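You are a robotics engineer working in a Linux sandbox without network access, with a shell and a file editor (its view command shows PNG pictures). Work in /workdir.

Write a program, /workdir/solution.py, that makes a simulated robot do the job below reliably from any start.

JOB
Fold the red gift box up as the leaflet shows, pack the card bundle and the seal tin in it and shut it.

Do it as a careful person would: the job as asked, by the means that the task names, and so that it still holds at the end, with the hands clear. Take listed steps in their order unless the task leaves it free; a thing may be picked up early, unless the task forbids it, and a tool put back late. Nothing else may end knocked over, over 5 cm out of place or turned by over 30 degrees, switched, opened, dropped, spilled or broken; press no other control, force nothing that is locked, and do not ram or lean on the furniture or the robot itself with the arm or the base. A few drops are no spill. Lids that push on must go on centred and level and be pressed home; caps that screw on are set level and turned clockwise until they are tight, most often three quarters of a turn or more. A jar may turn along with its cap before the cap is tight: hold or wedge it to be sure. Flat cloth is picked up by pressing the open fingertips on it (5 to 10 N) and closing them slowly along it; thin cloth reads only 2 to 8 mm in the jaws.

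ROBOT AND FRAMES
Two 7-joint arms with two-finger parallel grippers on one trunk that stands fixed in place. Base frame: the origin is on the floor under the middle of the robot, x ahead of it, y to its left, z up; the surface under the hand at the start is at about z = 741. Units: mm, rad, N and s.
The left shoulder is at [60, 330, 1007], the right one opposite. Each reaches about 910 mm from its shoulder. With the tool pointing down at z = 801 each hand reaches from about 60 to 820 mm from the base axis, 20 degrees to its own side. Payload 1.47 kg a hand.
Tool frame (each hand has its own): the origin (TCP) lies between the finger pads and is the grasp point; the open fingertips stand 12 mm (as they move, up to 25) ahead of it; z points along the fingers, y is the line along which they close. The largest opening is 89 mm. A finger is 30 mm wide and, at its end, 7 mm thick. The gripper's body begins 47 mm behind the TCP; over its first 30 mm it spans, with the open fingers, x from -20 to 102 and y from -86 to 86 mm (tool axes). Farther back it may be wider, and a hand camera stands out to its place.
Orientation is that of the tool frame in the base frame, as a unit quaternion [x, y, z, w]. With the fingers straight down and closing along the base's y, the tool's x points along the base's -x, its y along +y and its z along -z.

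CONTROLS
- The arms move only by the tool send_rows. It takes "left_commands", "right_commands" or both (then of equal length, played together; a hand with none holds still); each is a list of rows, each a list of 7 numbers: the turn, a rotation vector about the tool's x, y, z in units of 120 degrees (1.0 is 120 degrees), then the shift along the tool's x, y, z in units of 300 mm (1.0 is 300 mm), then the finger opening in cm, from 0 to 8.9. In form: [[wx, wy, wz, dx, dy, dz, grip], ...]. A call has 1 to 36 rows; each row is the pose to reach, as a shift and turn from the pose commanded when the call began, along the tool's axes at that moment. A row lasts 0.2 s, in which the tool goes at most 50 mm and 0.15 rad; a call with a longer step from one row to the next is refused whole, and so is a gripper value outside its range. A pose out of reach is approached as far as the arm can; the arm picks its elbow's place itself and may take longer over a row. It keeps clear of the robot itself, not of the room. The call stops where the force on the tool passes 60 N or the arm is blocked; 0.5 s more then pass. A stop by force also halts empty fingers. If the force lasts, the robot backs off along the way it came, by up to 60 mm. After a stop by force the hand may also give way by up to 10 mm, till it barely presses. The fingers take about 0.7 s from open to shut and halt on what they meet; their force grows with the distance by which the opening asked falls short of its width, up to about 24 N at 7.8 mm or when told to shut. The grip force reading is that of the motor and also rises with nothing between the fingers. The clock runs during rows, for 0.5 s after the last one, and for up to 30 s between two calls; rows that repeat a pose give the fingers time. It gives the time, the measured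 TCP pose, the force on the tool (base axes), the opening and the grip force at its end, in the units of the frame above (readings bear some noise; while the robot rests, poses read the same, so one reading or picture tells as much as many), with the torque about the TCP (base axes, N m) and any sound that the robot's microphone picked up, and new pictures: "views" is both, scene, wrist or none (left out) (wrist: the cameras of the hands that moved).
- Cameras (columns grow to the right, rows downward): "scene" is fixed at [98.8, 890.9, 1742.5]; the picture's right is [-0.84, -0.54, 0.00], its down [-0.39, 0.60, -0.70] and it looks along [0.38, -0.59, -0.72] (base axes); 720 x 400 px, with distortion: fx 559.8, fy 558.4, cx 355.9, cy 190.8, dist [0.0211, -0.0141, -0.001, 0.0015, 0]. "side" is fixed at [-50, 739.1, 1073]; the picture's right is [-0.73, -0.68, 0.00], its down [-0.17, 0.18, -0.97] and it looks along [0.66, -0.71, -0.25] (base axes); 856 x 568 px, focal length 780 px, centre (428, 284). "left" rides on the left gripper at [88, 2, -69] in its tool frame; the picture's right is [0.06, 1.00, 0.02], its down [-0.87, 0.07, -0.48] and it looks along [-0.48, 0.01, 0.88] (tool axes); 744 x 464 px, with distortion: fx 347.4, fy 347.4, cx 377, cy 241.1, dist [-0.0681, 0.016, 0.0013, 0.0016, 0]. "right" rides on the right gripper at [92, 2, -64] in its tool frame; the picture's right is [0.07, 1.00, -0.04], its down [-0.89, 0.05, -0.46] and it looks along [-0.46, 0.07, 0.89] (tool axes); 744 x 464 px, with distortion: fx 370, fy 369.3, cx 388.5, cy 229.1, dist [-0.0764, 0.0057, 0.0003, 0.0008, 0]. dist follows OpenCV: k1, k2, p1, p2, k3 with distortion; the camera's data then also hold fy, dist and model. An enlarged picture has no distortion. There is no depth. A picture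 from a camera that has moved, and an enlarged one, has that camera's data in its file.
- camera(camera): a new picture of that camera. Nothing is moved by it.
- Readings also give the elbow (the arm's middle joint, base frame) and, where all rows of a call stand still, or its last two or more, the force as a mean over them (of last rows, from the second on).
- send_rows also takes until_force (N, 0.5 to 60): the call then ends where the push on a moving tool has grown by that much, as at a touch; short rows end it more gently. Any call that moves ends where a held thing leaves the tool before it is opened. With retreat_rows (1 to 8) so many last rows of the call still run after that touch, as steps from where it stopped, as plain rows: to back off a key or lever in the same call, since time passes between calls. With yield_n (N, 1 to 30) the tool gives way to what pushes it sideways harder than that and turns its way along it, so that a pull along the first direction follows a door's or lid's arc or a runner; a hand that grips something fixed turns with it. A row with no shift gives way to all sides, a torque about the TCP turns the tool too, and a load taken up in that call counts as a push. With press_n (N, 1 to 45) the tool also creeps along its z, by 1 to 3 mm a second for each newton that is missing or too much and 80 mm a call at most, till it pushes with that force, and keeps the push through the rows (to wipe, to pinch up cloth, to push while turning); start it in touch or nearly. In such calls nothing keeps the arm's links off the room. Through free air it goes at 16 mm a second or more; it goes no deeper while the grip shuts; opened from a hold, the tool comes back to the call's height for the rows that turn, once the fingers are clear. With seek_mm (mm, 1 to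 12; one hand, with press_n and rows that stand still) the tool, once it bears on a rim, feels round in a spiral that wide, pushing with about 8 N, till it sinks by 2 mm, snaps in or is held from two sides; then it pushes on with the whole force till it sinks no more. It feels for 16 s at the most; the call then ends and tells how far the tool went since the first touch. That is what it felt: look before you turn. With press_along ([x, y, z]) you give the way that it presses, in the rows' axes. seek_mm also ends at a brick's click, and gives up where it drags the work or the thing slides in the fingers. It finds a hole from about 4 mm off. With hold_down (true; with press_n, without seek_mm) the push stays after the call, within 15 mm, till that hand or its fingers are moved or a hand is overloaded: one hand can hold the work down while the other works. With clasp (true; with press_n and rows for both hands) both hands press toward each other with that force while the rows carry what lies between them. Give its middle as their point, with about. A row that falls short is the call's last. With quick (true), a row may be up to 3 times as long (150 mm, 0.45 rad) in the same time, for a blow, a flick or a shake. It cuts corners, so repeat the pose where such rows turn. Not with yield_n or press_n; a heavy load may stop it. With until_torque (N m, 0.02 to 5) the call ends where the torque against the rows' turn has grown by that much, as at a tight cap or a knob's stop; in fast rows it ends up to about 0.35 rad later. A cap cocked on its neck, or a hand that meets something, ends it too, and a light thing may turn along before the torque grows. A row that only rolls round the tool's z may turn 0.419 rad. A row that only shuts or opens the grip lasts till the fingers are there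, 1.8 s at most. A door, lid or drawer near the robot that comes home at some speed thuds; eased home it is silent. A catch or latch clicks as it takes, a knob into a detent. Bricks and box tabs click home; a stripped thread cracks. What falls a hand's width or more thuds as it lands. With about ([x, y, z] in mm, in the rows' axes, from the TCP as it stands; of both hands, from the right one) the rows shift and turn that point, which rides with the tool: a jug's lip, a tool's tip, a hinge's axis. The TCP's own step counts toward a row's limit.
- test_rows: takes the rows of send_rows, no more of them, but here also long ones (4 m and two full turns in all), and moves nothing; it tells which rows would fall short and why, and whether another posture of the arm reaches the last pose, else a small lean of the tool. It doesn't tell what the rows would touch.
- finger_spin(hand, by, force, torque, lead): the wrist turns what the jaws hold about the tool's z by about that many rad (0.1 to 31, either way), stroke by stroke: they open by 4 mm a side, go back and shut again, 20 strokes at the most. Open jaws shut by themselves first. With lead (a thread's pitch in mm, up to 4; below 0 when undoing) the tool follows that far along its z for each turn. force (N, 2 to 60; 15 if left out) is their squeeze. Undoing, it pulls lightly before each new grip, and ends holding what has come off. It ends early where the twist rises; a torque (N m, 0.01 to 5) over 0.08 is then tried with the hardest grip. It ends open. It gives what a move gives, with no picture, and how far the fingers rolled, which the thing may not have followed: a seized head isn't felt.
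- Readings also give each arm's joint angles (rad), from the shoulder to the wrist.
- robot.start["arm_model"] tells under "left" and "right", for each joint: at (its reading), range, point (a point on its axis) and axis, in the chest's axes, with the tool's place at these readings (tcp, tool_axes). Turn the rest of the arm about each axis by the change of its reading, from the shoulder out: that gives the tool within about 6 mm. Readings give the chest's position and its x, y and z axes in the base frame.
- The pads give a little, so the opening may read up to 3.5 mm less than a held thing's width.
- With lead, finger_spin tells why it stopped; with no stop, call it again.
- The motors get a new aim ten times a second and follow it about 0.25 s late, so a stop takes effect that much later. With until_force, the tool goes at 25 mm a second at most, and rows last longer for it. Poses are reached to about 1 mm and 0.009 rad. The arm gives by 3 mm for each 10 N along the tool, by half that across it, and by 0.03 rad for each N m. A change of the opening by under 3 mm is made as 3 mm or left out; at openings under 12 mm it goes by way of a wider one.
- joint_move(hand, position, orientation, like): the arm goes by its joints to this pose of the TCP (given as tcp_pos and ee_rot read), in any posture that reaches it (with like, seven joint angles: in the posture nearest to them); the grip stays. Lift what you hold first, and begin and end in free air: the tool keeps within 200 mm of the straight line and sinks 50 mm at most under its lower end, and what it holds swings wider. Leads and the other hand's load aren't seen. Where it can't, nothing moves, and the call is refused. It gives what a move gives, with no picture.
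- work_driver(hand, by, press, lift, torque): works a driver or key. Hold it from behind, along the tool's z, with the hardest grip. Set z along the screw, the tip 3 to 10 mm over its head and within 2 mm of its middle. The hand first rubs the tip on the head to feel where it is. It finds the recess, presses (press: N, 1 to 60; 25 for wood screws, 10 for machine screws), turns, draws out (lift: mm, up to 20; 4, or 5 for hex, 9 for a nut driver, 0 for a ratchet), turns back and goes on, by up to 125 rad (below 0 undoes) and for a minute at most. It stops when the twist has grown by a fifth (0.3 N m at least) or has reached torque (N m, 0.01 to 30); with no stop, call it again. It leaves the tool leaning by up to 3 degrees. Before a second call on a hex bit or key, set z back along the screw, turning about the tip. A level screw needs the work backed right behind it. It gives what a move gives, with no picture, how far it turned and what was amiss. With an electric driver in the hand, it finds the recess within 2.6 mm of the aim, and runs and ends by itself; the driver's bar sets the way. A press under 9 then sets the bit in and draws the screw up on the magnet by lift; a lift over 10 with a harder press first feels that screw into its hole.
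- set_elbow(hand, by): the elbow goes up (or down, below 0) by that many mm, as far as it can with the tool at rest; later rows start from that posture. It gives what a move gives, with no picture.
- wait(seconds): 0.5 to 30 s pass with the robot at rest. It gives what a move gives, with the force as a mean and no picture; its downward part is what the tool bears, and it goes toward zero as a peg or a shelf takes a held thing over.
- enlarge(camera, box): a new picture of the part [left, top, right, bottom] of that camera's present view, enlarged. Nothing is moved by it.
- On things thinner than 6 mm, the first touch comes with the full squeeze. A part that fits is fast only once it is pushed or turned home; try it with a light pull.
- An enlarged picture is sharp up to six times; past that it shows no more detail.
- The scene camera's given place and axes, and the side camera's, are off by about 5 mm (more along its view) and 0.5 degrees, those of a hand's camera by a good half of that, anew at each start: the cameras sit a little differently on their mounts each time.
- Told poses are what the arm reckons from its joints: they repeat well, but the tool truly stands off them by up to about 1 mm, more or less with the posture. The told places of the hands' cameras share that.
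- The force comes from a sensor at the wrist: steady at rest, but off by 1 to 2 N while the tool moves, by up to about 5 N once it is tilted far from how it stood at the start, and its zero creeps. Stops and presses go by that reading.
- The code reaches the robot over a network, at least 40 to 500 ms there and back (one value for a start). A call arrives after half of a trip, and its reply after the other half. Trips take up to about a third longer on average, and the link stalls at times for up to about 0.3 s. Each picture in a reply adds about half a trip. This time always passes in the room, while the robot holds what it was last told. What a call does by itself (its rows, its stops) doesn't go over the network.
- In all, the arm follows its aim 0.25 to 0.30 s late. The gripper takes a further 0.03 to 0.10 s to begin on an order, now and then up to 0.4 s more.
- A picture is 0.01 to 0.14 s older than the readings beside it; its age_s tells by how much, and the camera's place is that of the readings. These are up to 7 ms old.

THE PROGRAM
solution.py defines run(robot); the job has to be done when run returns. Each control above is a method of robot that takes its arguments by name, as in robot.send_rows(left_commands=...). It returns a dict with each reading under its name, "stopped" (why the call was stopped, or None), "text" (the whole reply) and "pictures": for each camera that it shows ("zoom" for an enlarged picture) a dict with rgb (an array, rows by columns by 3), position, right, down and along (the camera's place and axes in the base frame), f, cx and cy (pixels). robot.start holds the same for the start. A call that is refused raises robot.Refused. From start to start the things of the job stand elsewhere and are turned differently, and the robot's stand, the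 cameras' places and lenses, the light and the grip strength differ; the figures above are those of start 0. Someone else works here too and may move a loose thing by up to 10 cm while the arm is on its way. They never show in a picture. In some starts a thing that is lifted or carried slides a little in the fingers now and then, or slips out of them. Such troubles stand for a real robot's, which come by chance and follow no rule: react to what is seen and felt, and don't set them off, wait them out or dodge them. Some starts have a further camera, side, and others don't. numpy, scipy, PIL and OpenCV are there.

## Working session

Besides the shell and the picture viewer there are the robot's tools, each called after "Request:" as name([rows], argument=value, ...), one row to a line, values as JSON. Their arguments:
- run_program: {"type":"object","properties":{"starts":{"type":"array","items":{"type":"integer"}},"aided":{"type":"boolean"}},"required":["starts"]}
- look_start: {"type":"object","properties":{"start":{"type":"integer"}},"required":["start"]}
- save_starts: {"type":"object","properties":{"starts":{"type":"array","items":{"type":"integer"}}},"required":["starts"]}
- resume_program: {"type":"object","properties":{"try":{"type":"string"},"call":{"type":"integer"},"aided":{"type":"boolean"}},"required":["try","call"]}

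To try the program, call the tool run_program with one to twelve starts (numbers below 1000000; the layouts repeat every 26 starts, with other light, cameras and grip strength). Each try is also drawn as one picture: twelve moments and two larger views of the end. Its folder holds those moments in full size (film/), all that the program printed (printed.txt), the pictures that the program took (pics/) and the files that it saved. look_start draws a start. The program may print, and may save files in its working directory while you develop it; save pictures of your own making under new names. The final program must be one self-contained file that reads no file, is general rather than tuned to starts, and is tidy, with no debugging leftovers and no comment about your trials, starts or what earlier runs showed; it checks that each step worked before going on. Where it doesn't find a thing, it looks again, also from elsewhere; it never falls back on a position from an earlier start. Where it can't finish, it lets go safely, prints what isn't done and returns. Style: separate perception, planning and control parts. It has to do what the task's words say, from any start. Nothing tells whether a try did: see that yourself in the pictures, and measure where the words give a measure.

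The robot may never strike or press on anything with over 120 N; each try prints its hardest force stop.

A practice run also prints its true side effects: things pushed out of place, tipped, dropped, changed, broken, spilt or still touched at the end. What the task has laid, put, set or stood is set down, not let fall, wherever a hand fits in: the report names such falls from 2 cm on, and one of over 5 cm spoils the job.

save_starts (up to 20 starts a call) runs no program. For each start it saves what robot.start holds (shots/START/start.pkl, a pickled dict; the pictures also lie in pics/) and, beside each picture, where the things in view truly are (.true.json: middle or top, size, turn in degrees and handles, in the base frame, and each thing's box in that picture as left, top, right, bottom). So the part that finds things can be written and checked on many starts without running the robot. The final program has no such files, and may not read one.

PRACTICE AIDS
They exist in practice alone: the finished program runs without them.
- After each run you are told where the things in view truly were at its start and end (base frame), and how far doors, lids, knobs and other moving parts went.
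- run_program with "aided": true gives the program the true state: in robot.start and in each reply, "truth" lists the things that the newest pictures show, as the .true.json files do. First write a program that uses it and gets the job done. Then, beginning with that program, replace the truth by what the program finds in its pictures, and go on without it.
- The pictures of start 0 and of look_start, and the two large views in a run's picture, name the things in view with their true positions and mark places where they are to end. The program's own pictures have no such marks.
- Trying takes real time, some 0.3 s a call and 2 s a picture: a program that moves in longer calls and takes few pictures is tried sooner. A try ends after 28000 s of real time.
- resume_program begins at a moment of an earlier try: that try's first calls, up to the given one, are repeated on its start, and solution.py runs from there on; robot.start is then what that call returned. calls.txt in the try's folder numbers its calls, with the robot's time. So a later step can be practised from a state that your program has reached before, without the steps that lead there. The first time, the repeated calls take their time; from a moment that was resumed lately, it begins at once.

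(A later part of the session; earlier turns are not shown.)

```bash
cd /workdir && cat src/c_plan.py
```

```text
# ---------------------------------------------------------------------------- planning

Pose = namedtuple('Pose', 'position axes opening')
Flap = namedtuple('Flap', 'crease way length yaw by_side', defaults=(0, False))
SHOULDER = np.array([60.0, 330.0])
EASY_REACH = 695


def upright(hand, tip, heading, opening):
    """Fingers down. The camera is toward the robot at heading 0, inward at 90, outward at 270."""
    return Pose(np.asarray(tip, float) + Z * tip_length(opening),
                turn(Z, SIGN[hand] * heading) @ DOWN, opening)


def shifted(pose, shift):
    return pose._replace(position=pose.position + shift)


def clearance(pose, points):
    """The least distance between the hand and the points."""
    local = ((points - pose.position) @ pose.axes)[:, None]
    blocks = hand_blocks(pose.opening)
    return np.linalg.norm(local - np.clip(local, blocks[:, 0], blocks[:, 1]), axis=2).min()


def footprint(item):
    """Points round the item's top, in the base frame."""
    outline = item_pattern(item.name)[0] * item.width
    return item.top + outline @ turn(Z, item.yaw)[:, :2].T


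def free_lane(carton, items):
    """The y nearest to the robot's middle at which the blank leaves room for fingers at both sides."""
    half, low, high = carton.W / 2 + carton.H + 46, -45, 45
    for item in items:
        ys = footprint(item)[:, 1]
        if carton.from_base(item.top)[1] > 0:
            high = min(high, ys.min() - half)
        else:
            low = max(low, ys.max() + half)
    return np.clip(np.clip(0, low, high) if low < high else (low + high) / 2, -45, 45)


def choose_grasp(hand, item, obstacles):
    """The heading and opening that keep the hand clearest, with its camera best away from the robot."""
    if item.name == 'seal tin':
        headings = np.arange(90, 271, 15)
    else:
        headings = [h for h in SIGN[hand] * item.yaw % 180 + np.array([0, 180]) if h < 285]

    def merit(grasp):
        room = clearance(upright(hand, item.top - Z * 11, *grasp), obstacles)
        return min(room, 20) - abs(grasp[0] - 200) / 100 + grasp[1] / 20

    return max(product(headings, item.width + np.array([10, 18, 28])), key=merit)


class Planner:
    """Paths of one hand in the carton's frame, with y and turns mirrored for the right hand.

    Unturned, the fingers point down and close along x, with the camera on the hand's own side.
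    """

    def __init__(self, carton, hand):
        self.carton, self.sign = carton, SIGN[hand]
        self.w, self.d, self.h = carton.W / 2, carton.D / 2, carton.H

    def way(self, vector):
        return self.carton.axes @ (np.asarray(vector, float) * (1, self.sign, 1))

    def at(self, point, opening=0, spot=(0, 0), lean=0, pitch=0, yaw=0):
        """The pose that puts a spot of the fingertips' plane on a point."""
        k = self.sign
        frame = self.carton.axes @ turn(Z, k * yaw) @ turn(Y, pitch) @ turn(X, -k * lean)
        to_tcp = frame @ (-spot[0], -k * spot[1], tip_length(opening))
        return Pose(self.carton.origin + self.way(point) + to_tcp, frame @ turn(Z, -90 * k) @ DOWN, opening)

    def lookout(self, x):
        pose = self.at((x, 74, 225))
        return shifted(pose, X * (np.clip(pose.position[0], 340, 660) - pose.position[0]))

    def hold(self, x):
        """On a flat panel, leaning outward to leave the middle to the other hand."""
        return self.at((x, self.w - 27, CARD), spot=(0, PAD_HALF_WIDTH), lean=15)

    def by_inner_wall(self, out=0):
        """On the table, with a finger's back at the side edge of the flat inner wall."""
        return self.at((-self.d - .73 * self.w - 21, self.w - 4.3 + out, 0), spot=(PAD_THICKNESS, 0), yaw=-90)

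    def side(self):
        return Flap((0, self.w), Y, self.h)

    def whole_front(self):
        """It is taken by its side edge, as its three creases would bow under a push on its end."""
        return Flap((-self.d, self.w - 4.5), -X, 2 * self.h - 12, by_side=True)

    def wing(self):
        crease = self.d + self.h + .62 * self.carton.lid_length, self.w - 4.5
        return Flap(crease, Y, self.carton.flap)

    def tuck(self):
        crease = self.d + self.h + self.carton.lid_length, self.w - 38
        return Flap(crease, X, self.carton.flap, yaw=-90)

    def edge_normal(self, flap, angle):
        c, s = cos_sin(angle)
        return self.way(Y if flap.by_side else flap.way * c + Z * s)

    def beside(self, flap, out, height):
        """The shut fingers' narrow side faces the flap's edge, so far out from the crease."""
        point = np.array([*flap.crease, height]) + flap.way * out
        return self.at(point, spot=(PAD_THICKNESS * flap.by_side, -PAD_HALF_WIDTH), yaw=flap.yaw)

    def on_edge(self, flap, angle):
        c, s = cos_sin(angle)
        return self.beside(flap, flap.length * c + 1.5 * s, 1.5 + flap.length * s - 1.5 * c)

    def fold(self, flap, angle):
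        """From under a flap that stands a little open to the given angle, and the way back."""
        lap = 10
        radius = flap.length - lap

        def under(a):
            c, s = cos_sin(a)
            return self.beside(flap, flap.length * c + 1.5 * s - 5, max(1.8, 1.5 + flap.length * s - lap))

        def over(a, r):
            c, s = cos_sin(a)
            return self.beside(flap, r * c - s, 1.5 + r * s - .5 * c)

        there = [self.beside(flap, flap.length + 7, z) for z in (12, 5, 1.8)]
        there += [under(a) for a in np.linspace(8, 85, 12)]
        there += [over(a, radius) for a in np.linspace(95, angle, int(angle - 95) // 12 + 2)]
        back = [over(a, radius) for a in np.linspace(angle, .4 * angle, 7)]
        return there, back + [over(.4 * angle, flap.length + 25)]

    def ear(self, end, angle):
        """Round the outside of the front (-1) or back (1) ear, and the way back."""
        def behind(a, z):
            c, s = cos_sin(a)
            stand_off = 1.5 + max(PAD_HALF_WIDTH * abs(c) + PAD_THICKNESS * abs(s), 8 * abs(c) + 13.2 * abs(s))
            return self.at((end * (self.d - 3.3 + 35 * c + stand_off * s), self.w - 35 * s + stand_off * c, z), lean=3)

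        there = [behind(-35, 75), behind(-35, 20)] + [behind(a, 10) for a in np.linspace(-15, angle, 14)]
        return there, [behind(a, 10) for a in np.linspace(angle, 50, 8)] + [behind(50, 75)]

    def astride(self, z, outer, inner):
        """The pads' faces stand so far behind the front crease; the hand leans off the other one."""
        return self.at((-self.d + (outer + inner) / 2, self.w - 20, z), max(0, inner - outer),
                       spot=(0, PAD_HALF_WIDTH), lean=11)

    def roll(self):
        """The backs of the shut fingers raise the front wall and lay the inner wall over the ears."""
        def backs(x, z):
            return self.astride(z, x - PAD_THICKNESS, x - PAD_THICKNESS)

        def rising(a):
            c, s = cos_sin(a)
            return backs(-(2 * self.h + 6) * c - 9.5, (2 * self.h + 6) * s - 12)

        def rolling(a):
            c, s = cos_sin(a)
            radius, off = self.h - np.interp(a, (95, 180), (12, 3)), 1.5 + max(0, 7.4 * s + 8 * c)
            return backs(-radius * c - off * s, self.h + 6 + radius * s - off * c)

        return ([shifted(rising(22), Z * 100)] + [rising(a) for a in np.linspace(22, 85, 8)]
                + [rolling(a) for a in np.linspace(95, 180, 10)])

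    def dip(self, angle, shut=False):
        """A fingertip takes the inner wall below the level; if open, the other one backs the front wall."""
        (c, s), radius = cos_sin(angle), self.h - 19
        x, z = RIM + radius * c + 1.5 * s, self.h + 1.5 - radius * s - 2 * c
        if shut:
            return self.astride(z - 3, x + PAD_THICKNESS - 2, x + PAD_THICKNESS - 2)
        return self.astride(z, np.interp(angle, (15, 35), (-9, -1.5)), x)

    def straddle(self, z):
        """Opens at a height, and takes the front wall and the slanting inner wall near the floor."""
        return ([self.astride(z, -10, 44)] * 3 + [self.astride(5.5, *faces) for faces in (
            (-10, 44), (-10, 44), (-5, 39), (-2, 34), (-2, 29), (-2, 29))])

    def squeeze(self):
        return ([self.astride(z, -1.5, inner) for z, inner in ((5.5, 25), (6, 21), (7, 17), (8, 13))]
                + [self.astride(z, RIM / 2, RIM / 2) for z in (8, 8, 8, 8, 5)])

    def unstraddle(self):
        return [self.astride(z, -18, 25) for z in (6, 6, 6, self.h + 25)]

    def on_rim(self):
        return self.at((-self.d + RIM / 2 + 1, 34, self.h + CARD), spot=(0, PAD_HALF_WIDTH), lean=11)

    def pinch(self, z, opening):
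        return self.at((-self.d + RIM / 2, 0, z), opening)

    def scoop(self, edge, angle, out=0):
        """The slanted shut fingers carry the lid's edge at y = edge round the back crease."""
        c, s = cos_sin(angle)
        radius = self.h + .64 * self.carton.lid_length
        return self.at((self.d + radius * c + 1.5 * s + 12, edge - 12 + out, max(19, radius * s - 27)),
                       pitch=-43, yaw=-90)

    def on_open_lid(self, angle):
        c, s = cos_sin(angle)
        radius = self.h + .7 * self.carton.lid_length
        return self.at((self.d + radius * c - 1.5 * s, self.w - 30, 1.5 + radius * s + 1.5 * c),
                       spot=(PAD_THICKNESS, PAD_HALF_WIDTH), lean=15)

    def before_front(self, x, z, lean=35):
        """Both fingertips point at the front wall from the robot's side; x counts from its crease."""
        return self.at((x - self.d, 0, z), 76, (0, -PAD_HALF_WIDTH), lean=lean, yaw=-270)

    @property
    def lid_span(self):
        return min(80, self.carton.lid_length - 45)

    def lid_angle(self, gap):
        """The lid's angle at which the hanging tuck flap ends so far above the rim."""
        return np.degrees(np.arccos((self.carton.flap + gap) / self.carton.lid_length))

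    def raise_lid(self, angle):
        """From behind, the lid goes up and over to the angle; then the fingers spread on it."""
        length, bend = self.carton.lid_length, self.carton['lid']
        radius = self.lid_span + 2 * PAD_THICKNESS + 5

        def front(x, z, opening=0, pitch=0):
            return self.at((x, 0, z), opening, (-opening / 2 - PAD_THICKNESS, 0), pitch=pitch)

        def behind_end(wall):
            (c, s), (lc, ls) = cos_sin(wall), cos_sin(wall + bend)
            lap = np.interp(wall + bend, (55, 89), (13, length - radius))
            return front(self.d + self.h * c + length * lc + 8, 1.5 + self.h * s + length * ls - lap)

        def on_lid(a, opening=0, pitch=0):
            c, s = cos_sin(a)
            return front(self.d - radius * s + 1.5 * c - 1.5 + max(0, 7.4 * c - 8 * s),
                         1.5 + self.h + radius * c + 1.5 * s, opening, pitch)

        path = [behind_end(a) for a in np.linspace(self.carton['back wall'], 89 - bend, 10)]
        start = shifted(path[0], self.way(X * 25))
        path += [on_lid(a) for a in np.linspace(8, angle, 10)]
        path += [on_lid(angle, self.lid_span * u, (90 - angle) * u) for u in np.linspace(0, 1, 11)]
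        return [shifted(start, Z * 55), start], path

    def across_lid(self, angle):
        """One fingertip at the lid's crease keeps the back wall up; the other bears on the lid."""
        c, s = cos_sin(angle)
        return self.at((self.d - 5 * s - 1.5, 0, 1.5 + self.h + 5 * c + 1.5 * s), self.lid_span,
                       (self.lid_span / 2 + PAD_THICKNESS, 0), pitch=91 - angle)

    def on_tuck(self, lid, tuck):
        (c, s), (tc, ts) = cos_sin(lid), cos_sin(lid + tuck)
        length, radius = self.carton.lid_length, self.carton.flap - 16
        return self.before_front(2 * self.d - length * s - radius * ts + 1.5 * tc,
                                 1.5 + self.h + length * c + radius * tc + 1.5 * ts, lean=30)
```

```bash
cd /workdir && cat src/e_job.py
```

```text
# ---------------------------------------------------------------------------- the job

ITEMS = ('card bundle', 'seal tin')
OVERVIEW_HEIGHT = ROUGH_TABLE_HEIGHT + 280


class Job:
    """The leaflet's steps, the packing and the shutting; each is checked, and tried again if need be."""

    def __init__(self, robot):
        self.robot, self.arms = robot, Arms(robot)
        self.mounts = {hand: np.zeros(6) for hand in HANDS}
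        self.carton = None
        self.items = {}
        self.table_front = None
        self.carrier = None

    def plan(self, hand):
        return Planner(self.carton, hand)

    @property
    def near_hand(self):
        return 'left' if self.carton.y > 0 else 'right'

    # Looking

    def views_in(self, reply, middle):
        views = [View(reply, hand) for hand in HANDS if hand in reply['pictures']]
        for view in views:
            view.mount(self.mounts[view.hand])
            view.learn_colours(middle)
        return views

    def look_from(self, paths, middle):
        self.arms.travel(paths)
        return [self.look(hand, middle) for hand in paths]

    def look(self, hand, middle):
        return self.views_in({**self.arms.reply, **self.robot.camera(camera=hand)}, middle)[0]

    def way_up(self, hand, height=None):
        """Off whatever the hand presses on, and straight up till it is clear of the carton."""
        pose = self.arms.at_rest(hand)
        if height is None:
            height = self.carton.edge_points()[:, 2].max() + 20
        rise = max(0, height + tip_length(pose.opening) - pose.position[2])
        return [pose, shifted(pose, Z * min(rise, 6)), shifted(pose, Z * rise)]

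    def survey(self, expected=None, x=150):
        """Lifts both hands and measures the carton, with the creases that have just been worked."""
        expected = expected or {}
        carton = self.carton = self.carton.but(expected)
        loose = [name for name in carton.pattern() if carton[name] and name not in ('wall top', 'inner wall')]
        for place in (x, -40, 190, 60):
            views = self.look_from({hand: self.way_up(hand) + [self.plan(hand).lookout(place)] for hand in HANDS},
                                   carton.origin)
            found = track(carton, views, list(expected), loose)
            if found:
                self.carton = found
                return
        raise Failure('the box is not to be seen as expected')

    def confirm_place(self, hand):
        """Fails if the carton has been moved since the last survey."""
        seen = fit_area(self.carton, [self.look(hand, self.carton.origin)], dict(x=16, y=16, yaw=6), 2)
        if np.linalg.norm(seen.origin - self.carton.origin) > 9 or abs(seen.yaw - self.carton.yaw) > 4:
            raise Failure('the box has moved')

    def overview(self, x, y, heading):
        return self.look_from({hand: [upright(hand, (x, SIGN[hand] * y, OVERVIEW_HEIGHT), heading, 89)]
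                               for hand in HANDS}, np.array([500, 0, ROUGH_TABLE_HEIGHT]))

    def measure_blank(self):
        """Finds the blank, and the cameras' mounting errors from three sides; feels for the table."""
        self.arms.travel({hand: self.way_up(hand, OVERVIEW_HEIGHT) for hand in HANDS})
        for hand in HANDS:
            self.arms.unwind(hand, upright(hand, (420, SIGN[hand] * 220, OVERVIEW_HEIGHT + 40), 0, 89))
        views = self.overview(380, 110, 0)
        item_views = self.overview(480, 200, 90)
        views += self.overview(590, 130, 180)
        self.carton = find_blank(views)
        if not self.carton:
            raise Failure('no flat blank is to be seen')
        views += self.overview(np.clip(self.carton.x + 50, 400, 580), 80, 270)
        spreads = dict(x=30, y=30, yaw=10, W=15, D=10, H=5)
        self.carton, share = fit_edges(self.carton, views, dict(spreads, z=15), self.mounts)
        if share < .7:
            raise Failure('the views of the blank disagree')
        hand = self.near_hand
        touch = upright(hand, self.carton.origin + Z * CARD, 270, 0)
        aside = shifted(self.arms.aim[OTHER[hand]], -SIGN[hand] * Y * 90)
        self.arms.travel({hand: [shifted(touch, Z * 100), shifted(touch, Z * 12)], OTHER[hand]: [aside]})
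        height = self.arms.feel(hand, touch, 12)
        if height is None:
            raise Failure('the table is not where it is seen')
        self.carton['z'] += height
        self.carton, _ = fit_edges(self.carton, views, spreads, self.mounts)
        xs = self.carton.edge_points()[:, 0]
        self.table_front, self.table_back = xs.min(), xs.max()
        for name, view in product(ITEMS, item_views + views[:4]):
            view.mount(self.mounts[view.hand])
            middle = np.array([self.carton.x, SIGN[view.hand] * 230, self.carton.z + ITEM_HEIGHT])
            if not self.items.get(name):
                self.items[name] = find_item(name, view, middle, 220)
        self.survey()

    # Folding

    def flat_goal(self):
        carton = self.carton
        front = carton.D / 2 + 2 * carton.H + RIM
        back = carton.D / 2 + carton.H + carton.lid_length + carton.flap
        x = max(self.table_front + 3 + front, min(430, self.table_back - back))
        return carton.but(dict(x=x, y=free_lane(carton, filter(None, self.items.values())), yaw=0))

    def is_square(self):
        goal = self.flat_goal()
        return -6 < self.carton.x - goal.x < 20 and abs(goal.y - self.carton.y) < 6 and abs(self.carton.yaw) < 4

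    def slide_blank(self):
        """Two fingertips guide the blank square to the robot, between the things to be packed."""
        carton, arms = self.carton, self.arms
        shift, swing = self.flat_goal().origin - carton.origin, np.clip(wrap(-carton.yaw), -70, 70)
        stages = [carton.moved(shift * u).but({'yaw': carton.yaw + swing * u}) for u in (0, *np.linspace(0, 1, 12))]

        def guiding(hand, stage):
            plan = Planner(stage, hand)
            return arms.pushing(hand, plan.by_inner_wall(), plan.way((0, -2.5, -1.5)))

        arms.travel({hand: [shifted(self.plan(hand).by_inner_wall(6), Z * 110)] for hand in HANDS})
        self.confirm_place('left')
        arms.travel({hand: [shifted(self.plan(hand).by_inner_wall(6), Z * 6)] for hand in HANDS})
        arms.move({hand: [self.plan(hand).by_inner_wall(6)] * 2 + [guiding(hand, stage) for stage in stages]
                   for hand in HANDS}, step=7)
        self.carton = stages[-1]
        arms.move({hand: [self.plan(hand).by_inner_wall(4)] for hand in HANDS}, step=3)
        self.survey()

    def hold(self, hand, x, force):
        """Pins a flat panel to the table, after a last look from the other hand."""
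        arms, plan = self.arms, self.plan(hand)
        pose = plan.hold(x)
        arms.travel({hand: [shifted(pose, Z * 150), shifted(pose, Z * 70)]})
        self.confirm_place(OTHER[hand])
        arms.move({hand: [shifted(pose, Z * 8), pose, arms.pushing(hand, pose, -Z * force)]}, step=25)

    def prise(self, hand, flap, top, push):
        """Raises a flap off the table by the friction of a fingertip that is pressed on its edge."""
        arms = self.arms

        def bearing(angle, force, out=0):
            plan = Planner(self.carton.moved(Z * floor), hand)
            way, down = plan.edge_normal(flap, angle), 0 if angle else 2
            return arms.pushing(hand, shifted(plan.on_edge(flap, angle), way * out), -way * force - Z * down)

        floor, outward = 0, self.plan(hand).edge_normal(flap, 0)
        start = shifted(self.plan(hand).on_edge(flap, 0), outward * 8)
        arms.travel({hand: [shifted(start, Z * z) for z in (110, 60, 6)]})
        for force in push + np.array([0, 2.5, 5]):
            arms.move({hand: [bearing(4, 0, 8), bearing(0, 0, 8), bearing(0, 0), bearing(0, force)]}, step=4)
            miss = arms.measured(hand).position - self.plan(hand).on_edge(flap, 0).position
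            if arms.force(hand) @ outward < force / 4 or miss[2] > 2.7:
                raise Failure('the edge is not where it is seen')
            self.carton, floor = self.carton.moved(outward * (miss @ outward)), min(miss[2], 1)
            arms.move({hand: [bearing(angle, force) for angle in top * np.linspace(0, 1, top // 4) ** 1.5]})
            held = arms.force(hand) @ self.plan(hand).edge_normal(flap, top) > 1.8
            arms.move({hand: [bearing(.8 * top, force), bearing(.6 * top, .6 * force), bearing(.5 * top, 0),
                              bearing(.5 * top, 0, 10)]}, step=15)
            if held:
                return
        raise Failure('the edge slips off the fingertip')

    def fold_flap(self, hand, name, flap, angle, seconds):
        arms = self.arms
        if self.carton[name] < 14:
            self.prise(hand, flap, 60, 15)
        else:
            arms.travel({hand: [self.plan(hand).beside(flap, flap.length + 7, 80)]})
        there, back = self.plan(hand).fold(flap, angle)
        arms.move({hand: there})
        arms.wait(seconds)
        arms.move({hand: back})

    def fold_side(self, hand):
        self.hold(OTHER[hand], 0, 32)
        self.fold_flap(hand, f'{hand} side', self.plan(hand).side(), 150, 8)
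        self.survey({f'{hand} side': 85})

    def fold_ear(self, hand, end):
        way = 1 if end == 'back' else -1
        self.hold(OTHER[hand], -way * 8, 14)
        there, back = self.plan(hand).ear(way, 157)
        self.arms.move({hand: there})
        self.arms.wait(2)
        self.arms.move({hand: back})
        self.survey({f'{hand} {end} ear': 82})

    def lift_front(self):
        hand = self.near_hand
        self.hold(OTHER[hand], 40 - self.carton.D / 2, 36)
        self.prise(hand, self.plan(hand).whole_front(), 80, 9)
        self.survey({'front wall': 35})

    def roll_front(self):
        """Rolls the inner wall down over the ears, squeezes it upright and presses its tabs home."""
        arms, hand, other = self.arms, self.near_hand, OTHER[self.near_hand]
        plan, helper = self.plan(hand), self.plan(other)
        self.hold(hand, plan.d - 15, 20)
        arms.move({other: helper.roll()})
        arms.travel({hand: self.way_up(hand, self.carton.z + plan.h + 35)
                     + [shifted(plan.dip(0), Z * z) for z in (35, 35, 16)]})
        arms.move({hand: [plan.dip(a) for a in range(0, 66, 5)],
                   other: [helper.dip(a, shut=True) for a in range(0, 26, 5)]}, step=5)
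        self.carton.update({'front wall': 90, 'wall top': 90, 'inner wall': 90})
        arms.move({other: self.way_up(other) + helper.straddle(plan.h + 14)}, step=15)
        arms.move({hand: plan.straddle(.42 * plan.h + 3)}, step=15)
        arms.move({hand: plan.squeeze(), other: helper.squeeze()})
        arms.travel({other: helper.unstraddle() + [shifted(helper.on_rim(), Z * z) for z in (20, 20, 20, 10)]})
        arms.clicks = 0
        arms.move({other: [helper.on_rim(), arms.pushing(other, helper.on_rim(), -Z * 20)]}, step=3)
        arms.move({hand: [plan.astride(6, -3, RIM + 3)] * 3})
        arms.move({other: [arms.pushing(other, helper.on_rim(), -Z * 40)] * 6}, step=3)
        arms.move({hand: plan.unstraddle()})
        self.survey({'front wall': 90})

    def pinch_tray(self, hand):
        plan = self.plan(hand)
        self.arms.travel({hand: [plan.pinch(190, 30), plan.pinch(plan.h + 15, 30)],
                          OTHER[hand]: [self.plan(OTHER[hand]).lookout(140)]})
        self.confirm_place(OTHER[hand])
        self.arms.move({hand: [plan.pinch(14, 30)] * 2 + [plan.pinch(14, 0)] * 2}, step=25)
        if not 5 < self.arms.measured(hand).opening < 14:
            raise Failure('the front wall is not between the fingers')

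    def release_tray(self, hand):
        plan = self.plan(hand)
        self.arms.move({hand: [plan.pinch(14, 0)] + [plan.pinch(14, 30)] * 3 + [plan.pinch(100, 30)]})

    def raise_back(self, edge, angle):
        """Lifts the tray, sets it down with the lid on the other hand's fingers, and swings the lid up."""
        arms, hand, other = self.arms, 'left', 'right'
        self.pinch_tray(hand)
        start = self.plan(hand)
        self.carton = self.carton.but(dict(x=max(435, self.table_front - 15 + start.d), yaw=0))
        plan, helper = self.plan(hand), self.plan(other)
        self.carrier = hand
        arms.move({hand: [start.pinch(15, 0), start.pinch(45, 0), plan.pinch(72, 0)]}, step=12)
        if arms.measured(hand).opening < 5:
            raise Failure('the box slipped from the fingers')
        arms.travel({other: [helper.scoop(edge, 70, 40), helper.scoop(edge, 40, 28),
                             helper.scoop(edge, 21, 28), helper.scoop(edge, 21)]})
        arms.move({hand: [plan.pinch(z, 0) for z in (20, 14, 12)]}, step=12)
        self.carrier = None
        arms.move({other: [helper.scoop(edge, a) for a in np.linspace(21, angle, 14)]})
        arms.wait(1.5)
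        arms.move({other: [helper.scoop(edge, a) for a in np.linspace(angle, 30, 8)]
                   + [helper.scoop(edge, 30, 28), shifted(helper.scoop(edge, 50, 30), Z * 60)]})
        self.release_tray(hand)
        self.survey({'back wall': 40, 'lid': 6}, x=-30)

    def lay_lid_back(self):
        """Lays the lid on the table again, which backs it while its wings and flap are folded."""
        arms, hand = self.arms, self.near_hand
        plan = self.plan(hand)
        self.hold(OTHER[hand], -10, 12)
        arms.move({hand: [plan.on_open_lid(a) for a in (70, *np.linspace(55, 0, 12))]})
        arms.move({hand: [arms.pushing(hand, plan.on_open_lid(0), -Z * 15)]})
        arms.wait(4)
        arms.move({hand: [plan.on_open_lid(a) for a in (0, 5, 10, 15, 25)]})
        self.carton['lid'] = 0
        self.survey({'back wall': 10}, x=-30)

    def lid_goal(self):
        """The carton's x at which the tuck flap is within reach."""
        plan = self.plan(self.near_hand)
        x, y, _ = plan.beside(plan.tuck(), self.carton.flap + 8, 0).position
        spare = SHOULDER[0] + np.sqrt(EASY_REACH ** 2 - (SHOULDER[1] - abs(y)) ** 2) - x
        return max(self.carton.x + min(spare, 0), self.table_front - 60 + plan.d)

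    def draw_near(self):
        hand = self.near_hand
        self.pinch_tray(hand)
        self.carton = self.carton.but(dict(x=self.lid_goal(), yaw=0))
        self.arms.move({hand: [self.plan(hand).pinch(14.5, 0)]}, step=10)
        self.release_tray(hand)
        self.survey(x=-30)

    def fold_wing(self, hand):
        flap = self.plan(hand).wing()
        self.hold(OTHER[hand], flap.crease[0], 32)
        self.fold_flap(hand, f'{hand} lid wing', flap, 155, 4)
        self.survey({f'{hand} lid wing': 88}, x=-10)

    def fold_tuck(self):
        """Creases the tuck flap only lightly: its spring is what holds the lid shut."""
        hand = self.near_hand
        plan = self.plan(hand)
        self.hold(OTHER[hand], plan.d + plan.h + .33 * self.carton.lid_length, 32)
        self.fold_flap(hand, 'lid flap', plan.tuck(), 108, .5)
        self.survey({'lid flap': 52}, x=250)

    # Packing

    def seek(self, hand, name):
        """Looks for an item where it was last seen, and then all over the work area."""
        z = self.carton.z + ITEM_HEIGHT
        places = [self.items[name].top] if self.items.get(name) else []
        places += [np.array([x, SIGN[hand] * y, z]) for y in (240, 60) for x in (400, 560)]
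        for place, heading in product(places, (180, 90)):
            tip = place + turn(Z, SIGN[hand] * heading) @ X * -25 + Z * 235
            tip[0] = min(tip[0], 660)
            view, = self.look_from({hand: self.way_up(hand) + [upright(hand, tip, heading, 89)]}, place)
            item = find_item(name, view, place, 170)
            if item:
                self.items[name] = item
                return item
        raise Failure(f'the {name} is not to be seen')

    def berth(self, name):
        """Where an item goes in the carton: clear of where the wings and the tuck flap come down."""
        w, bundle = self.carton.W / 2, self.items['card bundle'].width
        inner = w - 22 - bundle
        return np.array([4, inner + bundle / 2 if name == 'card bundle' else (inner + 7 - w) / 2, CARD])

    def pick(self, hand, name):
        arms, depth = self.arms, 11
        item = self.seek(hand, name)
        others = [footprint(other) for other in self.items.values() if other and other.name != name]
        heading, opening = choose_grasp(hand, item, np.vstack([self.carton.edge_points(), *others]))
        above = [upright(hand, item.top + Z * z, heading, opening) for z in (170, 90)]
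        view, = self.look_from({hand: [pose._replace(opening=89) for pose in above]}, item.top)
        close = find_item(name, view, item.top, 12, .7)
        if not close or np.linalg.norm(close.top - item.top) > 8:
            raise Failure(f'the {name} has moved')
        arms.move({hand: [upright(hand, close.top + Z * z, heading, opening) for z in (50, 50, 15, -depth)]}, step=20)
        arms.move({hand: [upright(hand, close.top - Z * depth, heading, item.width - 8)] * 2})
        width = arms.measured(hand).opening
        if abs(width - item.width) > 6:
            raise Failure(f'the {name} is not between the fingers')
        self.carrier = hand

    def pack(self, name):
        arms, carton = self.arms, self.carton
        known = self.items.get(name)
        hand = HANDS[int(carton.from_base(known.top)[1] < 0) if known else ITEMS.index(name)]
        other = OTHER[hand]
        arms.travel({other: self.way_up(other) + [upright(other, (400, SIGN[other] * 230, carton.z + 255), 180, 89)]})
        self.pick(hand, name)
        grip, width = arms.aim[hand], arms.measured(hand).opening
        heading = (180 if name == 'card bundle' else 270) + SIGN[hand] * carton.yaw
        spot = carton.to_base(self.berth(name))
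        down = upright(hand, spot + Z * 6, heading, grip.opening)
        lift = Z * (carton.H + 12)
        arms.travel({hand: [shifted(grip, lift), shifted(grip, lift)._replace(axes=down.axes), shifted(down, lift)]}, step=25)
        if abs(arms.measured(hand).opening - width) > 3:
            raise Failure(f'the {name} slipped from the fingers')
        arms.move({hand: [shifted(down, -Z * 3)]}, step=5, until_force=3)
        if arms.measured(hand).position[2] > down.position[2] + 10:
            raise Failure(f'the {name} does not go down into the box')
        self.carrier = None
        loose = arms.measured(hand)._replace(opening=width + 7)
        arms.move({hand: [loose] * 3 + [shifted(loose, lift)]}, step=25)
        self.items[name] = self.items[name]._replace(top=spot + Z * ITEM_HEIGHT, yaw=carton.yaw)
        self.survey(x=-110)

    def is_packed(self, name):
        item = self.items.get(name)
        return bool(item) and np.abs(self.carton.from_base(item.top) - self.berth(name))[:2].max() < 6

    def shut(self):
        """One hand brings the lid over while the other steadies the box and then tucks the flap in."""
        arms, hand, other = self.arms, 'left', 'right'
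        plan, helper = self.plan(hand), self.plan(other)
        ajar, entered = plan.lid_angle(14), plan.lid_angle(-3)
        level = plan.h - 10
        approach, path = plan.raise_lid(ajar)

        def bearing(angle):
            return arms.pushing(hand, plan.across_lid(angle), -Z * 7)

        round_about = [helper.at((-60, 200, 225)), helper.at((-60, 200, 225), yaw=-270),
                       helper.before_front(-50, 140), helper.before_front(-35, level)]
        arms.travel({other: round_about, hand: [plan.at((150, 120, 225))]})
        self.confirm_place(hand)
        arms.travel({other: [helper.before_front(-3, level)], hand: approach}, step=30)
        arms.move({hand: path})
        arms.move({hand: [bearing(ajar)]})
        arms.move({other: [helper.before_front(-40, level), helper.before_front(-40, plan.h + 60)]
                   + [helper.on_tuck(ajar, a) for a in np.linspace(25, 178 - ajar, 10)]})
        angles = np.linspace(ajar, entered, 5)
        arms.move({hand: [bearing(a) for a in angles], other: [helper.on_tuck(a, 178 - a) for a in angles]})
        arms.move({other: [helper.before_front(-25, plan.h + 18), helper.before_front(-25, level),
                           helper.before_front(-5, level)]})
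        arms.move({hand: [bearing(a) for a in np.linspace(entered, 91, 8)]})
        arms.wait(4)
        arms.move({hand: [shifted(plan.across_lid(91), Z * z) for z in (0, 3, 6, 10, 40)]})
        arms.travel({other: round_about[::-1], hand: [plan.at((40, 40, 180)), plan.at((150, 120, 225))]})
        self.carton.update({'back wall': 90, 'lid flap': 90})
        self.survey({'lid': 90})

    # The whole

    def steps(self):
        """Each step as its name, its action and the test that it is done."""
        def beyond(name, angle):
            return lambda: self.carton[name] > angle

        yield 'finding the blank', self.measure_blank, lambda: self.table_front is not None
        yield 'squaring the blank', self.slide_blank, self.is_square
        for hand in HANDS:
            yield f'the {hand} side', partial(self.fold_side, hand), beyond(f'{hand} side', 70)
        for hand in HANDS:
            yield f'the {hand} front ear', partial(self.fold_ear, hand, 'front'), beyond(f'{hand} front ear', 55)
        yield 'the front wall', self.lift_front, beyond('front wall', 22)
        yield 'the inner wall', self.roll_front, lambda: self.carton['inner wall'] and self.carton['front wall'] > 78
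        for hand in HANDS:
            yield f'the {hand} back ear', partial(self.fold_ear, hand, 'back'), beyond(f'{hand} back ear', 55)
        yield 'the back wall', lambda: self.raise_back(self.carton.W / 2 - 4.5 + self.carton.flap, 96), beyond('back wall', 22)
        yield 'laying the lid back', self.lay_lid_back, lambda: self.carton['back wall'] < 18
        yield 'drawing the box near', self.draw_near, lambda: self.carton.x < self.lid_goal() + 8
        for hand in HANDS:
            yield f'the {hand} wing', partial(self.fold_wing, hand), beyond(f'{hand} lid wing', 75)
        yield 'the tuck flap', self.fold_tuck, beyond('lid flap', 38)
        yield 'standing the lid up', lambda: self.raise_back(self.carton.W / 2 - 3, 100), beyond('back wall', 28)
        for name in ITEMS:
            yield f'packing the {name}', partial(self.pack, name), partial(self.is_packed, name)
        yield 'shutting the lid', self.shut, beyond('lid', 80)

    def carry_out(self, name, action, done):
        for _ in range(3):
            if done():
                return True
            action()
        return done()


def run(robot):
    job = Job(robot)
    for step in job.steps():
        if not job.carry_out(*step):
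            return
```

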